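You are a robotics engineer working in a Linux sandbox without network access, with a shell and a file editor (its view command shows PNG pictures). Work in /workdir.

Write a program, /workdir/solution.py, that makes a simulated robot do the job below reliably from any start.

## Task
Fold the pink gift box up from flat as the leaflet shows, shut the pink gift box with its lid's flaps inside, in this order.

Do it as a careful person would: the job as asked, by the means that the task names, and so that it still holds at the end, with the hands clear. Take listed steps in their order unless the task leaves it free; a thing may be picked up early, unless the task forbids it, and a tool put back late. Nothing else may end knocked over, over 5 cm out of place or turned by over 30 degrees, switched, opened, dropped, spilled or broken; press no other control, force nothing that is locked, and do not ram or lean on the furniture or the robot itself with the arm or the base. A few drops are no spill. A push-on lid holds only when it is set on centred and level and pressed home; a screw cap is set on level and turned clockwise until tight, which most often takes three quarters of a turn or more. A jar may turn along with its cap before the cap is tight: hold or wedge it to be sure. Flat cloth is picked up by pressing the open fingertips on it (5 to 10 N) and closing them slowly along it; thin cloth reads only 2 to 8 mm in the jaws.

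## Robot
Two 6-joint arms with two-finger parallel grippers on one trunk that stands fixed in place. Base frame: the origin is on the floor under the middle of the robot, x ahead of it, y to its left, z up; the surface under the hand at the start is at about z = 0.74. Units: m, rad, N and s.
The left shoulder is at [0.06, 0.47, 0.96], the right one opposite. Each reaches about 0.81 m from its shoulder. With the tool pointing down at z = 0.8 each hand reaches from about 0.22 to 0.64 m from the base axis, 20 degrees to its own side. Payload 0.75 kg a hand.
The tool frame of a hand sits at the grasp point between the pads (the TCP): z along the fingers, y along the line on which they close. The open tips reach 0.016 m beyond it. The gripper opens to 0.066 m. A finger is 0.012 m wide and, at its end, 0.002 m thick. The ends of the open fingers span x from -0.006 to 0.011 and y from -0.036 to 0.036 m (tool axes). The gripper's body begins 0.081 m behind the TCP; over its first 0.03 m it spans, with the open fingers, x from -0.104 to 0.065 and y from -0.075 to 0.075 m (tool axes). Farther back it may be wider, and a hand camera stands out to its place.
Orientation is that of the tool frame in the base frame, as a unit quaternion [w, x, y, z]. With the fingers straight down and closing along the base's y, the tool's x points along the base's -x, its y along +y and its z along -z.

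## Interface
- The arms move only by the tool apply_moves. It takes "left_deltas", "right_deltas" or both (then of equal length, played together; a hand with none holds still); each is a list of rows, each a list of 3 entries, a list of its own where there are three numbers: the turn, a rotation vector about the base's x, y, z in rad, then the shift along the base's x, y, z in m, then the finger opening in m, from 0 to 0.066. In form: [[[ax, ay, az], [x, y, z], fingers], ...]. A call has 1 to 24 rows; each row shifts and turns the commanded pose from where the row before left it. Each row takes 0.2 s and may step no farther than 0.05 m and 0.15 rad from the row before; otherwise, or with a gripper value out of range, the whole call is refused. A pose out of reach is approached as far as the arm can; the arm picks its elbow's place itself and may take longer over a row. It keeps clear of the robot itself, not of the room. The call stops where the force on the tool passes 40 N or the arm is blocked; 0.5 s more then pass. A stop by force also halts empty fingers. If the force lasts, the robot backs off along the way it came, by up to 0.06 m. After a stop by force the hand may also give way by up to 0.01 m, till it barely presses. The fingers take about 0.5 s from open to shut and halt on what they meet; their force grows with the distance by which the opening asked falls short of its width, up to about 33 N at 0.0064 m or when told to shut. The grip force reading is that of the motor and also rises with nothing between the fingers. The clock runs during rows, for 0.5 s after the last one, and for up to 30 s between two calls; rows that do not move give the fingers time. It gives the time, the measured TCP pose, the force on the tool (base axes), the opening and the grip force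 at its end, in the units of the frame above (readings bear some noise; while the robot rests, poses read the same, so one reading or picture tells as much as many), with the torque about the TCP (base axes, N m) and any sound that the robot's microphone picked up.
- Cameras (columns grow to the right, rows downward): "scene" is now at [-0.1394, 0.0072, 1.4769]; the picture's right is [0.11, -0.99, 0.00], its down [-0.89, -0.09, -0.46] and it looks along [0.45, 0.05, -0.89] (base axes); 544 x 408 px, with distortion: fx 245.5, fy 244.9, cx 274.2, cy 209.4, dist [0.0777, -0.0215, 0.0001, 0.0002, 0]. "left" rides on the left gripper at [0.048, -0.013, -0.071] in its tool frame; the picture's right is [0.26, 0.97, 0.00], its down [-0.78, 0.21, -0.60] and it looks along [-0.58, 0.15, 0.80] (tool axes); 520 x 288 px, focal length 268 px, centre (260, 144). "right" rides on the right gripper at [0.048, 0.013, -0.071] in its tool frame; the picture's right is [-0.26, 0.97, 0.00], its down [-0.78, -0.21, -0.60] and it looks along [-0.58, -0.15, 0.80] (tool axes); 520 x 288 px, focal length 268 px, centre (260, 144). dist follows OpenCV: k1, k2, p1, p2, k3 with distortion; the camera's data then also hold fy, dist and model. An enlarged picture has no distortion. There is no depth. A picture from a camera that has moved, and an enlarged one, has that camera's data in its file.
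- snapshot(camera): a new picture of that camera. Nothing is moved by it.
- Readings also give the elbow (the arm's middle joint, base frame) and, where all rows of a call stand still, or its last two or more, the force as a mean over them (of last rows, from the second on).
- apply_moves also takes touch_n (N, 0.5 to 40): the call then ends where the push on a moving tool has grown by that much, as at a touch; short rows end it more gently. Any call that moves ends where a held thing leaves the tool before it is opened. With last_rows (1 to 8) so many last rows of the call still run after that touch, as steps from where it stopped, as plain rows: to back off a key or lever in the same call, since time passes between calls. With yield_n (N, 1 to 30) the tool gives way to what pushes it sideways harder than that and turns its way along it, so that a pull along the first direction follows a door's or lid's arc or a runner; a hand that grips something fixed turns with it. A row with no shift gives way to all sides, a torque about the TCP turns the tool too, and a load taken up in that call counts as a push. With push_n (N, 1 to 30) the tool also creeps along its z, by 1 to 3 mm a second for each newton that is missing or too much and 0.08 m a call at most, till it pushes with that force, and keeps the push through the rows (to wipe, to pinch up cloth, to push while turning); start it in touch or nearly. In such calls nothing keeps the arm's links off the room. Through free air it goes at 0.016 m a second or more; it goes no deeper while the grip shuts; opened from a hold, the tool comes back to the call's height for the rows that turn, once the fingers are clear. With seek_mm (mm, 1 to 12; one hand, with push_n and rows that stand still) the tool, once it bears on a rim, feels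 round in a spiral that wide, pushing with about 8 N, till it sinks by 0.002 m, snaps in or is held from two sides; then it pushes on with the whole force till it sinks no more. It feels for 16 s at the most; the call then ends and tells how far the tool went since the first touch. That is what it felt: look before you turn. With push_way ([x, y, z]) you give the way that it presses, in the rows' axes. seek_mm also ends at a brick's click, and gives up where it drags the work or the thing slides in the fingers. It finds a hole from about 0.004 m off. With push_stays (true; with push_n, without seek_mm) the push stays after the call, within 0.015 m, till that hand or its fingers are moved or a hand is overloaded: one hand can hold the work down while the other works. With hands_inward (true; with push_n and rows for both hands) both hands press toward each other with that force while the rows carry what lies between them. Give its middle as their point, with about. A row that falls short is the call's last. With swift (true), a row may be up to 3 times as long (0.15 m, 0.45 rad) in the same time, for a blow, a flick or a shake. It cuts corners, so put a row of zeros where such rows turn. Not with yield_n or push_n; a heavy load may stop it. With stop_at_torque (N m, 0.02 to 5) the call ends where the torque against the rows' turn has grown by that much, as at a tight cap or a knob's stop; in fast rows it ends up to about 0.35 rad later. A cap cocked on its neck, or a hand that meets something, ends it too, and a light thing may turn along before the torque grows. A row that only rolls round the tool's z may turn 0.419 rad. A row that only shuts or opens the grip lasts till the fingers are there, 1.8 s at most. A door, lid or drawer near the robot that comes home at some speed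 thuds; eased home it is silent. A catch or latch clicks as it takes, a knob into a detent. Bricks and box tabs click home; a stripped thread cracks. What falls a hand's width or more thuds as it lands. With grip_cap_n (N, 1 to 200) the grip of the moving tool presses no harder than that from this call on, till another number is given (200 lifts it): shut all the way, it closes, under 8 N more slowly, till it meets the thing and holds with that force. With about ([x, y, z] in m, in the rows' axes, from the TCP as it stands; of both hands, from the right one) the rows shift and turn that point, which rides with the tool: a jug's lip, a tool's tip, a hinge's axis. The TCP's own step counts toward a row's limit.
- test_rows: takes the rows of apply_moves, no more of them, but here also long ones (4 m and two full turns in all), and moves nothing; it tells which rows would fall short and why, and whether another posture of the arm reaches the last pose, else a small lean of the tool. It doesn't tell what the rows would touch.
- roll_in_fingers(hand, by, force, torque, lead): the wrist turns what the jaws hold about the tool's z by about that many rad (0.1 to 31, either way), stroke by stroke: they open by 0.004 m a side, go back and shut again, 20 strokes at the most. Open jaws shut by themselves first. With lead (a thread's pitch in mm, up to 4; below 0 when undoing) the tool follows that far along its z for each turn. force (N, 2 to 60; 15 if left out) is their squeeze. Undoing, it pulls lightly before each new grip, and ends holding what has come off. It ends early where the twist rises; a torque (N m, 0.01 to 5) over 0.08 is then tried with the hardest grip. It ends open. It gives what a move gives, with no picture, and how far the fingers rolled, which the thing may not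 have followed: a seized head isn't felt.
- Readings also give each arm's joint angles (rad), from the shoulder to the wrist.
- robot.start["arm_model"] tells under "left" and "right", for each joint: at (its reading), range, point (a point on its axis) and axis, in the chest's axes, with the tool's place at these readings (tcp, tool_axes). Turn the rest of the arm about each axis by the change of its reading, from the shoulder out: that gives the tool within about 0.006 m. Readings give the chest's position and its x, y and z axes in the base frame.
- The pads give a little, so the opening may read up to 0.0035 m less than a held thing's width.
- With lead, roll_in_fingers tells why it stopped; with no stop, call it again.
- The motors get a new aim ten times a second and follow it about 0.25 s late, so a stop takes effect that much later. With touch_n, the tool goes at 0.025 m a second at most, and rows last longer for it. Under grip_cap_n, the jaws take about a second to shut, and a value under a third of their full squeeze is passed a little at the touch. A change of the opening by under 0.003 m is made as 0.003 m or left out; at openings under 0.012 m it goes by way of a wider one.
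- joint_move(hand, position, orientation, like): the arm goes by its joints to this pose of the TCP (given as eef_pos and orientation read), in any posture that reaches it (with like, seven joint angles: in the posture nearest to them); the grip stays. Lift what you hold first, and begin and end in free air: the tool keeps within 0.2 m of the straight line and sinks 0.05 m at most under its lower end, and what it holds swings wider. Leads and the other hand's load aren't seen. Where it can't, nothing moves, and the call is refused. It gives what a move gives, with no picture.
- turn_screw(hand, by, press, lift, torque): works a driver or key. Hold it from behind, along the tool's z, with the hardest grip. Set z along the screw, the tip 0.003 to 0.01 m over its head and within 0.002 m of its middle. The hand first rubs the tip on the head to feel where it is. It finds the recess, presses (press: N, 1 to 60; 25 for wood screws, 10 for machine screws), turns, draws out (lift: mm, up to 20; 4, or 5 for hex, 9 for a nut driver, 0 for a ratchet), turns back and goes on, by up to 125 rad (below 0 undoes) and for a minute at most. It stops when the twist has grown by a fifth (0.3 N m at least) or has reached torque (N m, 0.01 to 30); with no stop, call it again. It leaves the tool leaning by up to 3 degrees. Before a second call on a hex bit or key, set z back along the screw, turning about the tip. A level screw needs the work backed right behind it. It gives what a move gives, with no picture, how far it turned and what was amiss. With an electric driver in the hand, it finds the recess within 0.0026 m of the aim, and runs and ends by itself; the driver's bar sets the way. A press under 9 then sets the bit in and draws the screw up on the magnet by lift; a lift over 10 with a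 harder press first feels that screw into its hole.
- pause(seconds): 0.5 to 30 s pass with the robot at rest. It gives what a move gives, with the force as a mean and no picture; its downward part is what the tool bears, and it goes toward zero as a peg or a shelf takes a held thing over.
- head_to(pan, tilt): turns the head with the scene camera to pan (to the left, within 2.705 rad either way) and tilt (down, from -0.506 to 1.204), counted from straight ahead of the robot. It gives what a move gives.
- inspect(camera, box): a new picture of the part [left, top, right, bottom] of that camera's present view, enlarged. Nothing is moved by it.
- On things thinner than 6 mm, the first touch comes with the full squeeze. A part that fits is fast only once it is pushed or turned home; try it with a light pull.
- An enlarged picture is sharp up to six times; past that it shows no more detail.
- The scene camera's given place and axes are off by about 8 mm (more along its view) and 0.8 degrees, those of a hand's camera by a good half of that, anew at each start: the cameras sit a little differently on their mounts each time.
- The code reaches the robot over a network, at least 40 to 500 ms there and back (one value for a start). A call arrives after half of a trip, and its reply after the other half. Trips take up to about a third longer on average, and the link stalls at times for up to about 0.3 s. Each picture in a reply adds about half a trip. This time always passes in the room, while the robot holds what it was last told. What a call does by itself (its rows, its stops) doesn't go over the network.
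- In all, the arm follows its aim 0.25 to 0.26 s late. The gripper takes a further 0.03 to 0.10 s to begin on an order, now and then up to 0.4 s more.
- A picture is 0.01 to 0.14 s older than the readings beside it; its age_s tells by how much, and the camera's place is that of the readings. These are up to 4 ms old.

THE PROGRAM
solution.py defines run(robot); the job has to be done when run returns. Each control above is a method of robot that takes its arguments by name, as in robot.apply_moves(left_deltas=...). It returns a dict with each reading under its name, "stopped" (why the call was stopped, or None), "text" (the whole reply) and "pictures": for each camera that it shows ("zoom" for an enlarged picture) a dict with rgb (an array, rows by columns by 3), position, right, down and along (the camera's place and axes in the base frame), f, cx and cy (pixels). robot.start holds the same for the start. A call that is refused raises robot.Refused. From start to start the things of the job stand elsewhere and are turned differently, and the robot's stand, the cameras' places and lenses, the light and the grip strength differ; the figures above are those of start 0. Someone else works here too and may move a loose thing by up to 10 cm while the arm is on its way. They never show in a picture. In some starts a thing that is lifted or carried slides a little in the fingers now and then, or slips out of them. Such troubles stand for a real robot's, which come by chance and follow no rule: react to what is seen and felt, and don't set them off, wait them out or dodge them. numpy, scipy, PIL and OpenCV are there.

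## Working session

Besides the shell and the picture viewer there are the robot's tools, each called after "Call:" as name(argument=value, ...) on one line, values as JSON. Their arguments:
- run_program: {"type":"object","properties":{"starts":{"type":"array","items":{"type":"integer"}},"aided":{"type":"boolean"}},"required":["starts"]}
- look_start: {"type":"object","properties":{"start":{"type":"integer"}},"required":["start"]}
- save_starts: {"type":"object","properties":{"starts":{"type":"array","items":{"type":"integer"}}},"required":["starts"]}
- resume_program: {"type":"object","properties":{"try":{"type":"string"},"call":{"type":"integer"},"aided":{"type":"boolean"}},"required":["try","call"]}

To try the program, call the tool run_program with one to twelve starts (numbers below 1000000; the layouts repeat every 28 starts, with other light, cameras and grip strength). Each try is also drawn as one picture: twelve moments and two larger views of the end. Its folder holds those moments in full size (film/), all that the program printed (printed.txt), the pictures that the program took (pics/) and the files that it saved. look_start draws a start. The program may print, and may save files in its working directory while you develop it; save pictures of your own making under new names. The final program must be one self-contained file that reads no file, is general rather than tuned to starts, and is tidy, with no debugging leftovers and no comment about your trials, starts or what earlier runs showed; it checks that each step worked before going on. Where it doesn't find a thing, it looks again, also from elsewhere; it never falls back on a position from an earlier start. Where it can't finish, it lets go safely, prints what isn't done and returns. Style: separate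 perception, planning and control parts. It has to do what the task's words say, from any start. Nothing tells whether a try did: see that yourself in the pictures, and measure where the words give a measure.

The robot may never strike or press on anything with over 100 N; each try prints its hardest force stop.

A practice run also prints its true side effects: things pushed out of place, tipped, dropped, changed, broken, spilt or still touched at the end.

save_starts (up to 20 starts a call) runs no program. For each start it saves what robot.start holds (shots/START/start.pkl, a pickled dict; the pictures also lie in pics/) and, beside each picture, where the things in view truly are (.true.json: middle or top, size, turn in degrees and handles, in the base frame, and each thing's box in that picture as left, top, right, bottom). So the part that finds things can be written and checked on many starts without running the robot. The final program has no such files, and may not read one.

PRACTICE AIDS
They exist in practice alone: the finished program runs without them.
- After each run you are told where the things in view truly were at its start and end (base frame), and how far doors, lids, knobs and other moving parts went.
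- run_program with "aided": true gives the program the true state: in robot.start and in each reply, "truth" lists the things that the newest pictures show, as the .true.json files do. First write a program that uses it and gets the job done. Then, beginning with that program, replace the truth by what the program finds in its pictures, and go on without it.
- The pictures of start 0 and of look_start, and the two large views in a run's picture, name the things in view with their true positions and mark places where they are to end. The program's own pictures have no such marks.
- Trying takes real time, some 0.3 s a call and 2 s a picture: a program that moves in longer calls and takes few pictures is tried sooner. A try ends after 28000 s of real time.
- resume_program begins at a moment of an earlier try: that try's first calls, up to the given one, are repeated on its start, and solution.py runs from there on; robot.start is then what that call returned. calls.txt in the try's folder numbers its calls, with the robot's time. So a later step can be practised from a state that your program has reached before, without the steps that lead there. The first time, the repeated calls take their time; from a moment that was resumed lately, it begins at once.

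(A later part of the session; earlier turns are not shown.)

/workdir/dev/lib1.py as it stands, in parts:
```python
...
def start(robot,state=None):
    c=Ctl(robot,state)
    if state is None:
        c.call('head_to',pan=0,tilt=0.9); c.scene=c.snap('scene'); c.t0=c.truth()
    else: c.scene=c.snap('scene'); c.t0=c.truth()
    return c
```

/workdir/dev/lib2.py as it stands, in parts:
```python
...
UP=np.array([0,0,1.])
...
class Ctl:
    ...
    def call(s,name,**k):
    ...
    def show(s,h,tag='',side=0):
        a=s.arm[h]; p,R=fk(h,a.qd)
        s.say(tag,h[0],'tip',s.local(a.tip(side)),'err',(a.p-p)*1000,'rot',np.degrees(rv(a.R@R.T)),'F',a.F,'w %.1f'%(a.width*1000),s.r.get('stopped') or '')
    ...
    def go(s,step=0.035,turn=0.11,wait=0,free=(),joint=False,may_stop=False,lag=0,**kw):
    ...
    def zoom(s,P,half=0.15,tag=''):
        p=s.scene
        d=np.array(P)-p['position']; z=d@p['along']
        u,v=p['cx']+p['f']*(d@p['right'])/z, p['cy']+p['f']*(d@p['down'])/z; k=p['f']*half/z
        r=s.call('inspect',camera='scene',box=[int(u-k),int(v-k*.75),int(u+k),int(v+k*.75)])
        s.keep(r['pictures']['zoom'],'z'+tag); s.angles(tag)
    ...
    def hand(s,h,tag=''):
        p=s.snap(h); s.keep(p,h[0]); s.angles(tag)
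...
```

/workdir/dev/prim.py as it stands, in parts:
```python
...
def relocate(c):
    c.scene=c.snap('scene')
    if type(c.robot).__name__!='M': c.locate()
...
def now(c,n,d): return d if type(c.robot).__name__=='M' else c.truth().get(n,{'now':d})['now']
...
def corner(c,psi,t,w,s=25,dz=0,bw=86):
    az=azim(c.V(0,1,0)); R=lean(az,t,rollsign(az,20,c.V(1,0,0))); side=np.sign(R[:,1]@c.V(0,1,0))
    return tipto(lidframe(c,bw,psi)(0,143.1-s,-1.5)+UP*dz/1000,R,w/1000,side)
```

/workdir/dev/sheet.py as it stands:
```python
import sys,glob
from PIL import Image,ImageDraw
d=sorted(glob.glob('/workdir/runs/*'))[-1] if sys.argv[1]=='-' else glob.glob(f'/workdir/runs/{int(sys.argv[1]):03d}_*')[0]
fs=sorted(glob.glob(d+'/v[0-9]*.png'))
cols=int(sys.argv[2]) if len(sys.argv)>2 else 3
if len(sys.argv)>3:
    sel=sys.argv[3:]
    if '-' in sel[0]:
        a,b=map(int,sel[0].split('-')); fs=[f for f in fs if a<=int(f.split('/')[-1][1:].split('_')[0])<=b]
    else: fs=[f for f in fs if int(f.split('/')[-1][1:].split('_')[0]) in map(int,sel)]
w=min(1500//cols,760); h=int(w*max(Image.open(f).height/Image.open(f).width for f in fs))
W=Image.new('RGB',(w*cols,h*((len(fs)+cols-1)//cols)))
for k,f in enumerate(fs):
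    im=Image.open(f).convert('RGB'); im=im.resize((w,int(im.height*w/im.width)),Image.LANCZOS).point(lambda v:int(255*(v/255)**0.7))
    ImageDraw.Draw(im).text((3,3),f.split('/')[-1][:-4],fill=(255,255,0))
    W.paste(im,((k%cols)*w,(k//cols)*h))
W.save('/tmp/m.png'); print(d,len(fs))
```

View /tmp/m.png

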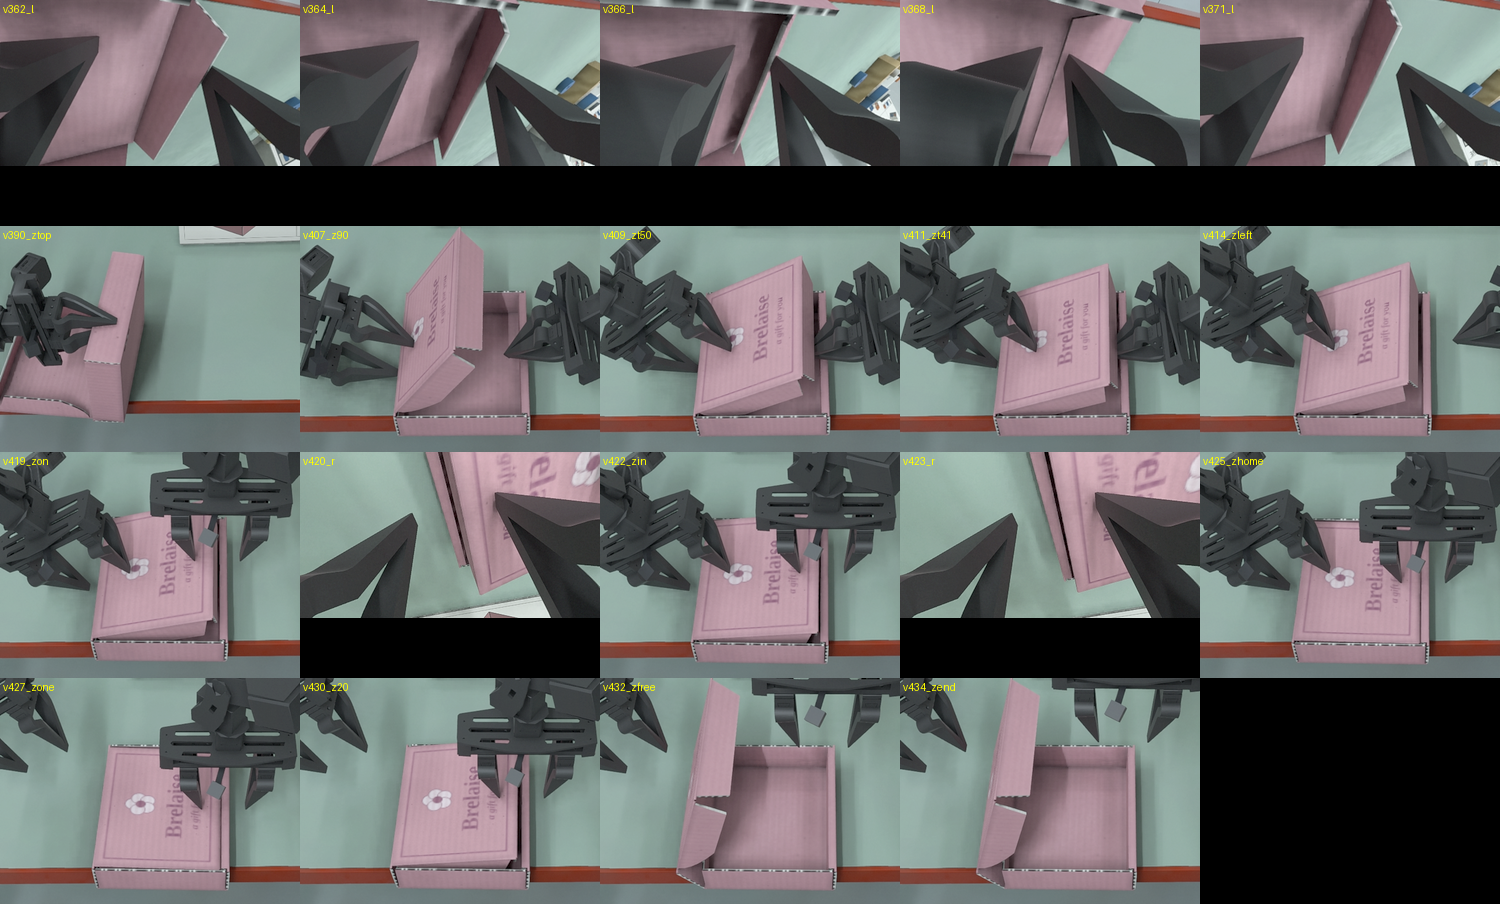

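```bash
cd /workdir && python3 - <<'EOF'
import pickle,numpy as np,glob
np.set_printoptions(precision=1,suppress=True)
L=pickle.load(open(glob.glob('runs/054_start0/**/log.pkl',recursive=True)[0],'rb'))
for e in L:
    if e['name']=='apply_moves': r=e['r']; print(e['n'],np.array(r['left_eef_pos'])*1000,r['left_wrist_force'],np.array(r['right_eef_pos'])*1000,r['right_wrist_force'])
EOF
cat > dev/e29.py <<'EOF'
def main(c):
    P,V=c.P,c.V; p='left'; g='right'; a=c.arm[p]; b=c.arm[g]; Z=lambda t:c.zoom(P(0,0,50),0.18,t); W=0.066
    relocate(c); C=lambda psi,t,w,dz=0:corner(c,psi,t,w,22,dz,89)
    c.go(right=C(156,8,56),step=0.01,wait=1); Z('on'); c.show(g); c.show(p); p0=a.p.copy()
    c.go(right=C(156,11,45),lag=1); a.push=V(0,-3,0); b.push=V(0,3,0)
    c.go(right=[C(156,20,38),C(156,30,32)],left=(None,),lag=1,turn=0.06,wait=1); Z('30'); c.show(g); c.show(p)
    a.push=V(0,-5,0); b.push=V(0,5,0)
    c.go(right=C(156,41,28),left=(None,),lag=1,turn=0.06,wait=1); Z('41'); c.show(g); c.show(p); c.hand(g)
    for k in range(2):
        if now(c,'lid flap',110)>103: break
        a.push=a.push+V(0,-1.5,0); b.push=b.push+V(0,2,0); c.go(right=(None,),left=(None,),wait=2); Z('more'); c.show(g); c.show(p)
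    assert now(c,'lid flap',110)>98
    c.go(right=C(169,38,28),step=0.005,wait=1); Z('in'); c.show(g); c.hand(g)
    a.push=0*UP; b.push=0*UP
    c.go(right=[C(170,22,34),C(171,10,44),C(172,5,52)],left=(None,),lag=1,wait=1); Z('open')
    c.go(right=C(181,5,52),step=0.004,wait=5); Z('home'); c.show(g)
    c.go(left=[(a.p+V(0,0.015,0.015),),(a.p+V(0,0.06,0.08),)],free=True); Z('one'); c.call('pause',seconds=3)
    c.go(right=C(181,5,52,20),step=0.003); Z('20'); c.go(right=C(181,5,52,130)); Z('free'); c.call('pause',seconds=30); Z('end')
EOF
dev/b e29 054 408; cat /tmp/mock/out.txt | tail -1
```

```text
402 [377.7 126.3 808. ] [-1.1, 1.4, 11.5] [374.1  -6.7 792.7] [5.3, 5.2, 13.6]
403 [379.  128.  804.8] [0.4, -1.8, 4.6] [372.7 -65.5 811.1] [7.5, 5.9, -6.8]
406 [379.1 128.5 804.3] [0.0, -0.4, 5.8] [370.1 -80.5 900.8] [0.1, 0.5, -5.3]
407 [378.7 129.8 803.3] [1.8, -1.6, 5.1] [370.  -13.9 860.6] [-6.6, -7.9, 0.8]
409 [379.1 130.7 802.5] [1.2, -0.7, 2.4] [374.6 -12.3 825.9] [2.1, 1.8, 4.5]
411 [378.7 131.  801.9] [0.2, -0.2, 2.6] [377.4   5.  834.5] [-7.2, -8.9, 1.7]
413 [378.5 131.4 801.5] [-0.1, 0.3, 2.3] [376.8  -0.2 816.2] [-3.4, -2.6, 3.4]
416 [378.4 131.8 801.2] [-0.9, 0.5, 3.0] [375.8  -8.2 816.9] [-7.5, -11.9, 1.4]
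418 [378.3 132.  800.7] [-1.0, 0.6, 1.9] [375.7  -7.5 805.5] [-1.6, -0.9, 10.4]
420 [388.8 195.8 877.8] [7.4, -4.4, -5.1] [375.7  -7.5 805.4] [-1.8, -2.3, 10.6]
423 [387.3 196.3 877.9] [4.9, -3.3, -4.3] [376.   -8.8 811.6] [1.3, 2.0, -4.5]
425 [387.2 196.4 878. ] [4.7, -3.3, -4.0] [375.   -9.8 897.6] [-0.3, 1.4, -5.2]
ok 20 lines t=17 {'left': [0.387, 0.583], 'right': [0.564, 0.541]} near singular: []
434 end box [0.379, 0.057, 0.741] -2.0 0 BW=87 FW=89 IW=90 LBE=89 LFE=90 LLW=96 LS=89 lid=69 LF=57 RLW=94 RS=89 WT=89
```

Call:
resume_program(try="runs/054_start0", call=408, aided=true)

```text
start 0: the program ran to its end; ended at 686 s after 26 calls; force stops 0; side effects: none; picture: runs/056_start0/film.png
truly, at the start (base frame, m): pink gift box middle [0.471, 0.002, 0.741], turned -1.0 degrees; pink gift box left front ear middle [0.356, -0.096, 0.741], turned to -0.0 degrees (shut 90.0, open 0.0); pink gift box inner wall middle [0.468, -0.146, 0.741], turned to 0.0 degrees (shut 90.0, open 0.0); pink gift box wall top middle [0.468, -0.122, 0.741], turned to -0.0 degrees (shut 90.0, open 0.0); pink gift box left back ear middle [0.36, 0.102, 0.741], turned to 0.0 degrees (shut 90.0, open 0.0); pink gift box front wall middle [0.469, -0.097, 0.741], turned to -0.0 degrees (shut 90.0, open 0.0); pink gift box left lid wing middle [0.372, 0.198, 0.741], turned to 0.0 degrees (shut 90.0, open 0.0); pink gift box left side middle [0.358, 0.004, 0.741], turned to 0.0 degrees (shut 90.0, open 0.0); pink gift box back wall middle [0.473, 0.1, 0.741], turned to -0.0 degrees (shut 90.0, open 0.0); pink gift box lid middle [0.475, 0.193, 0.741], turned to 0.0 degrees (shut 90.0, open 0.0); pink gift box right front ear middle [0.582, -0.101, 0.741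], turned to -0.0 degrees (shut 90.0, open 0.0); pink gift box lid flap middle [0.477, 0.281, 0.741], turned to 0.0 degrees (shut 90.0, open 0.0); pink gift box right side middle [0.584, -0.001, 0.741], turned to 0.0 degrees (shut 90.0, open 0.0); pink gift box right back ear middle [0.586, 0.097, 0.741], turned to 0.0 degrees (shut 90.0, open 0.0); pink gift box right lid wing middle [0.579, 0.193, 0.741], turned to 0.0 degrees (shut 90.0, open 0.0); leaflet middle [0.743, -0.09, 0.873], turned -89.0 degrees
truly, at the end (base frame, m): pink gift box middle [0.374, 0.05, 0.741], turned -4.0 degrees; pink gift box back wall middle [0.379, 0.128, 0.763], turned to 87.3 degrees (shut 90.0, open 0.0); pink gift box left back ear middle [0.312, 0.128, 0.763], turned to 89.4 degrees (shut 90.0, open 0.0); pink gift box wall top middle [0.37, -0.023, 0.785], turned to 88.9 degrees (shut 90.0, open 0.0); pink gift box lid middle [0.375, 0.057, 0.781], turned to 95.1 degrees (shut 90.0, open 0.0); pink gift box inner wall middle [0.37, -0.019, 0.764], turned to 90.2 degrees (shut 90.0, open 0.0); pink gift box front wall middle [0.369, -0.027, 0.763], turned to 89.3 degrees (shut 90.0, open 0.0); pink gift box lid flap middle [0.37, -0.015, 0.761], turned to 84.4 degrees (shut 90.0, open 0.0); pink gift box left front ear middle [0.305, -0.019, 0.763], turned to 89.5 degrees (shut 90.0, open 0.0); pink gift box left lid wing middle [0.289, 0.06, 0.765], turned to 96.1 degrees (shut 90.0, open 0.0); pink gift box right lid wing middle [0.46, 0.05, 0.765], turned to 93.9 degrees (shut 90.0, open 0.0); pink gift box right side middle [0.466, 0.045, 0.763], turned to 89.6 degrees (shut 90.0, open 0.0); pink gift box left side middle [0.283, 0.056, 0.763], turned to 89.6 degrees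 (shut 90.0, open 0.0); leaflet middle [0.743, -0.09, 0.873], turned -89.0 degrees; blue vent cap middle [0.495, 0.56, 0.748], turned -90.0 degrees; refill bottle middle [0.585, 0.56, 0.767], turned -90.0 degrees
truly, parts that move: pink gift box left front ear turns from 90 (shut) to 0 (open) degrees: -0 at the start, -0 to 89.5 on the way, 89.5 at the end; pink gift box inner wall turns from 90 (shut) to 0 (open) degrees: 0 at the start, 0 to 90.2 on the way, 90.2 at the end; pink gift box wall top turns from 90 (shut) to 0 (open) degrees: -0 at the start, -0 to 88.9 on the way, 88.9 at the end; pink gift box left back ear turns from 90 (shut) to 0 (open) degrees: 0 at the start, 0 to 89.7 on the way, 89.4 at the end; pink gift box front wall turns from 90 (shut) to 0 (open) degrees: -0 at the start, -0 to 90.6 on the way, 89.3 at the end; pink gift box left lid wing turns from 90 (shut) to 0 (open) degrees: 0 at the start, 0 to 96.4 on the way, 96.1 at the end; pink gift box left side turns from 90 (shut) to 0 (open) degrees: 0 at the start, 0 to 89.6 on the way, 89.6 at the end; pink gift box back wall turns from 90 (shut) to 0 (open) degrees: -0 at the start, -0 to 90.7 on the way, 87.3 at the end
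```

```bash
cd /workdir && dev/o; python3 dev/sheet.py - 5
```

```text
412 on box [0.379, 0.057, 0.741] -2.0 0 BW=89 LBE=90 lid=70 LF=57 RLW=94 WT=89
412 r tip [-1. -60.8 92.5] err [-1. -0.4 1.2] rot [0. -0.2 0.7] F [-7.8 -11.2 1.] w 56.0 
412 l tip [-1.8 63.5 50.] err [2.6 4.7 -5.5] rot [1.2 -0.9 -1.] F [1.8 -0.7 2.4] w 65.9 
415 30 box [0.375, 0.062, 0.741] -2.0 0 BW=90 LBE=90 lid=71 LF=81 RLW=94 WT=89
415 r tip [-2.2 -43.9 88.5] err [-2.1 2.7 1.4] rot [-0.2 -0.1 0.5] F [8. 9.4 -2.7] w 32.3 
415 l tip [-4.5 57.4 51.] err [-0.1 -1.3 -4.5] rot [1.1 -1.1 -1.6] F [-5.8 4.5 2.9] w 65.9 
417 41 box [0.374, 0.061, 0.741] -3.0 0 BW=88 LBE=89 lid=71 LF=107 RLW=94 WT=89
417 r tip [-1.7 -41.2 89.] err [-1.6 2. 3.] rot [0.3 -0. 0.5] F [7.6 3.7 -4.6] w 28.6 
417 l tip [-4.5 57.2 51.3] err [-0.1 -1.5 -4.3] rot [0.9 -1. -2.] F [-6.9 8.4 4.2] w 65.9 
418 box [0.374, 0.061, 0.741] -3.0 0 BW=88 LBE=89 lid=71 LF=107 RLW=94 WT=89
420 in box [0.373, 0.06, 0.741] -4.0 0 BW=86 LBE=89 lid=85 LF=94 RLW=94 WT=89
420 r tip [-4.3 -48.4 62.2] err [-4.1 3.9 1.6] rot [0.5 -0.1 0.6] F [-1.6 -5. 4.3] w 27.9 
421 box [0.373, 0.06, 0.741] -4.0 0 BW=86 LBE=89 lid=85 LF=94 RLW=94 WT=89
423 open box [0.375, 0.052, 0.741] -3.0 0 BW=86 LBE=89 lid=86 LF=90 RLW=94 WT=89
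425 home box [0.374, 0.05, 0.741] -4.0 0 BW=87 LBE=90 lid=95 LF=85 RLW=94 WT=89
425 r tip [-2.7 -69.6 42.4] err [-2.7 0.2 0.7] rot [-0.3 0. 0.9] F [0.4 -1.4 4.2] w 51.9 
427 one box [0.374, 0.05, 0.741] -4.0 0 BW=87 LBE=90 lid=95 LF=85 RLW=94 WT=89
430 20 box [0.374, 0.05, 0.741] -4.0 0 BW=87 LBE=89 lid=95 LF=84 RLW=94 WT=89
432 free box [0.374, 0.05, 0.741] -4.0 0 BW=87 LBE=89 lid=95 LF=84 RLW=94 WT=89
434 end box [0.374, 0.05, 0.741] -4.0 0 BW=87 LBE=89 lid=95 LF=84 RLW=94 WT=89
/workdir/runs/056_start0 12
```

View /tmp/m.png

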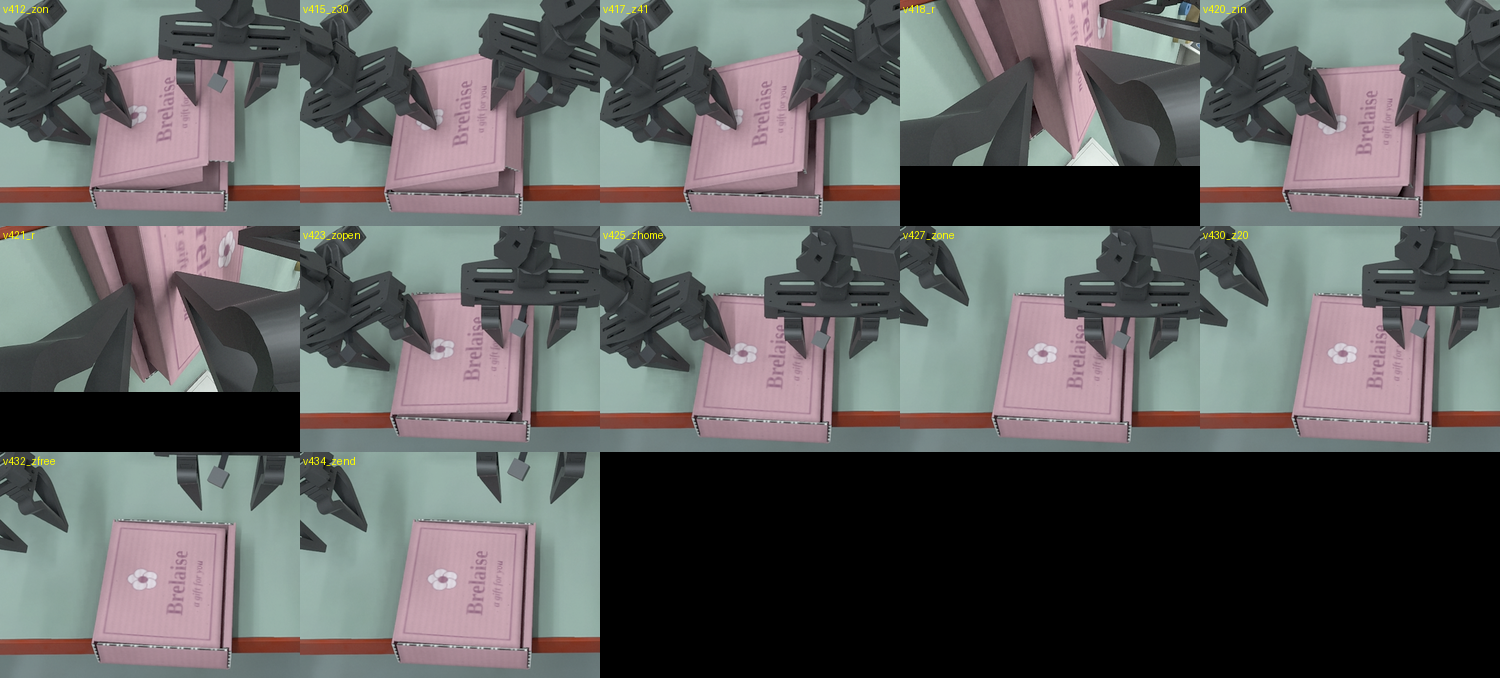

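```bash
cd /workdir && cp dev/prim.py dev/prim_ok.py && python3 - <<'EOF'
import pickle,numpy as np,cv2
np.set_printoptions(precision=3,suppress=True,linewidth=200)
ims=[]
for i in range(20):
    s=pickle.load(open(f'shots/{i}/start.pkl','rb')); P=s['pictures']
    if i<4: print(i,[(k,v['rgb'].shape,round(v['f'],1),v['cx'],v['cy'],v.get('dist')) for k,v in P.items()])
    ims.append(cv2.resize(P['scene']['rgb'][:300,70:470],(300,225),interpolation=cv2.INTER_AREA))
cv2.imwrite('/tmp/m.png',np.vstack([np.hstack(ims[k:k+5]) for k in range(0,20,5)])[...,::-1])
print(s.keys()); print(P['left'].keys())
import glob
L=pickle.load(open(glob.glob('runs/056_start0/**/log.pkl',recursive=True)[0],'rb'))
for e in L:
    if 'pic' in e: print(e['n'],e['pic']['rgb'].shape,e['pic']['f'],e['pic']['cx'],e['pic']['cy']); 
    if e['n']>418:break
print([e for e in L if e['n']==418][0]['r']['truth'][:2])
EOF
ls runs/056_start0 runs/056_start0/pics | head -30; nproc; free -g | head -2
```

```text
0 [('scene', (408, 544, 3), 245.5, 274.2, 209.4, array([ 0.078, -0.021,  0.   ,  0.   ,  0.   ])), ('right', (288, 520, 3), 267.8, 260.0, 144.0, None), ('left', (288, 520, 3), 267.8, 260.0, 144.0, None)]
1 [('scene', (408, 544, 3), 275.4, 274.2, 209.4, array([ 0.078, -0.021,  0.   ,  0.   ,  0.   ])), ('right', (288, 520, 3), 267.8, 260.0, 144.0, None), ('left', (288, 520, 3), 267.8, 260.0, 144.0, None)]
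2 [('scene', (408, 544, 3), 202.0, 274.2, 209.4, array([ 0.078, -0.021,  0.   ,  0.   ,  0.   ])), ('right', (288, 520, 3), 267.8, 260.0, 144.0, None), ('left', (288, 520, 3), 267.8, 260.0, 144.0, None)]
3 [('scene', (408, 544, 3), 265.0, 274.2, 209.4, array([ 0.078, -0.021,  0.   ,  0.   ,  0.   ])), ('right', (288, 520, 3), 267.8, 260.0, 144.0, None), ('left', (288, 520, 3), 267.8, 260.0, 144.0, None)]
dict_keys(['stopped', 'text', 't', 'left_eef_pos', 'left_orientation', 'left_wrist_force', 'left_moment', 'left_gripper_width', 'left_finger_force', 'left_joint angles', 'left_elbow', 'right_eef_pos', 'right_orientation', 'right_wrist_force', 'right_moment', 'right_gripper_width', 'right_finger_force', 'right_joint angles', 'right_elbow', 'chest position', 'chest axes', 'head pan, tilt', 'pictures', 'arm_model'])
dict_keys(['position', 'right', 'down', 'along', 'f', 'cx', 'cy', 'age_s', 'rgb'])
412 (410, 544, 3) 1303.3 359.7 145.9
415 (410, 544, 3) 1303.3 359.7 145.9
417 (410, 544, 3) 1303.3 359.7 145.9
418 (288, 520, 3) 267.8 260.0 144.0
[{'name': 'pink gift box', 'centre': [0.374, 0.061, 0.741], 'size': [0.183, 0.153, 0.003], 'yaw': -3.0, 'tilt': 0, 'foot_top_z': [0.74, 0.743]}, {'name': 'pink gift box lid flap', 'centre': [0.372, 0.004, 0.817], 'handles': [[0.372, 0.003, 0.807]], 'moves': 'turns', 'axis': [1.0, -0.05, 0.0], 'pivot': [0.372, 0.005, 0.834], 'now': 106.6, 'shut_open': [90.0, 0.0]}]
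runs/056_start0:
calls.txt
film
film.png
log.pkl
out.txt
pics
printed.txt
solution.py
v412_zon.png
v415_z30.png
v417_z41.png
v418_r.png
v420_zin.png
v421_r.png
v423_zopen.png
v425_zhome.png
v427_zone.png
v430_z20.png
v432_zfree.png
v434_zend.png

runs/056_start0/pics:
460_zoom.json
460_zoom.png
461_scene.json
461_scene.png
462_scene.json
462_scene.png
464_zoom.json
2
               total        used        free      shared  buff/cache   available
Mem:               3           0           3           0           0           3
```

View /tmp/m.png

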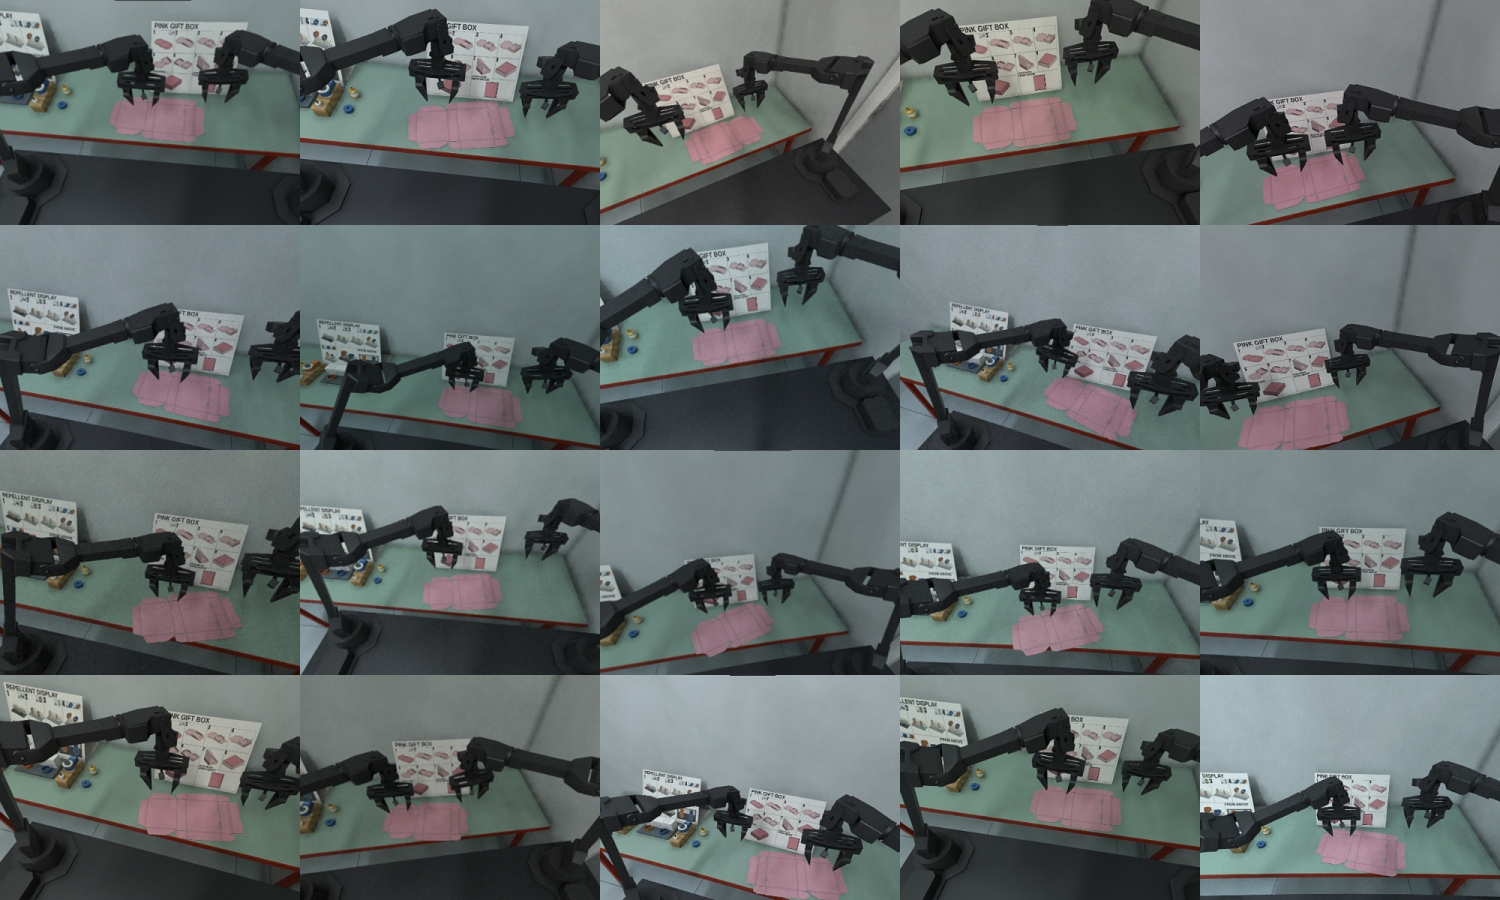

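```bash
cd /workdir && python3 - <<'EOF'
import pickle,numpy as np,cv2,glob,json
print({tuple(x['size']) for i in range(20) for f in glob.glob(f'shots/{i}/pics/*scene*.true.json') for x in (lambda j:j if isinstance(j,list) else j['things'])(json.load(open(f))) if x['name']=='pink gift box'})
fs=['runs/053_start0/v322_l.png','runs/053_start0/v347_l.png','runs/053_start0/v390_zup.png','runs/056_start0/v434_zend.png']
ims=[cv2.imread(f)[...,::-1] for f in fs]+[pickle.load(open(f'shots/{i}/start.pkl','rb'))['pictures'][h]['rgb'] for i,h in ((6,'left'),(10,'right'))]
rows=[]
for im in ims:
    f=cv2.GaussianBlur(im.astype(np.float32),(0,0),0.7); R,G,B=f[...,0],f[...,1],f[...,2]; s=f.sum(2)/3+10
    p=(R-G)/s; q=(B-G)/s
    g=lambda x,k:cv2.cvtColor(np.clip(128+x*k,0,255).astype(np.uint8),cv2.COLOR_GRAY2RGB)
    r=np.hstack([im,g(p,350),g(q,500)]); rows.append(cv2.resize(r,(1400,int(1400*r.shape[0]/r.shape[1])),interpolation=cv2.INTER_AREA))
cv2.imwrite('/tmp/m.png',np.vstack(rows)[...,::-1])
EOF
```

```text
{(0.183, 0.153, 0.003)}
```

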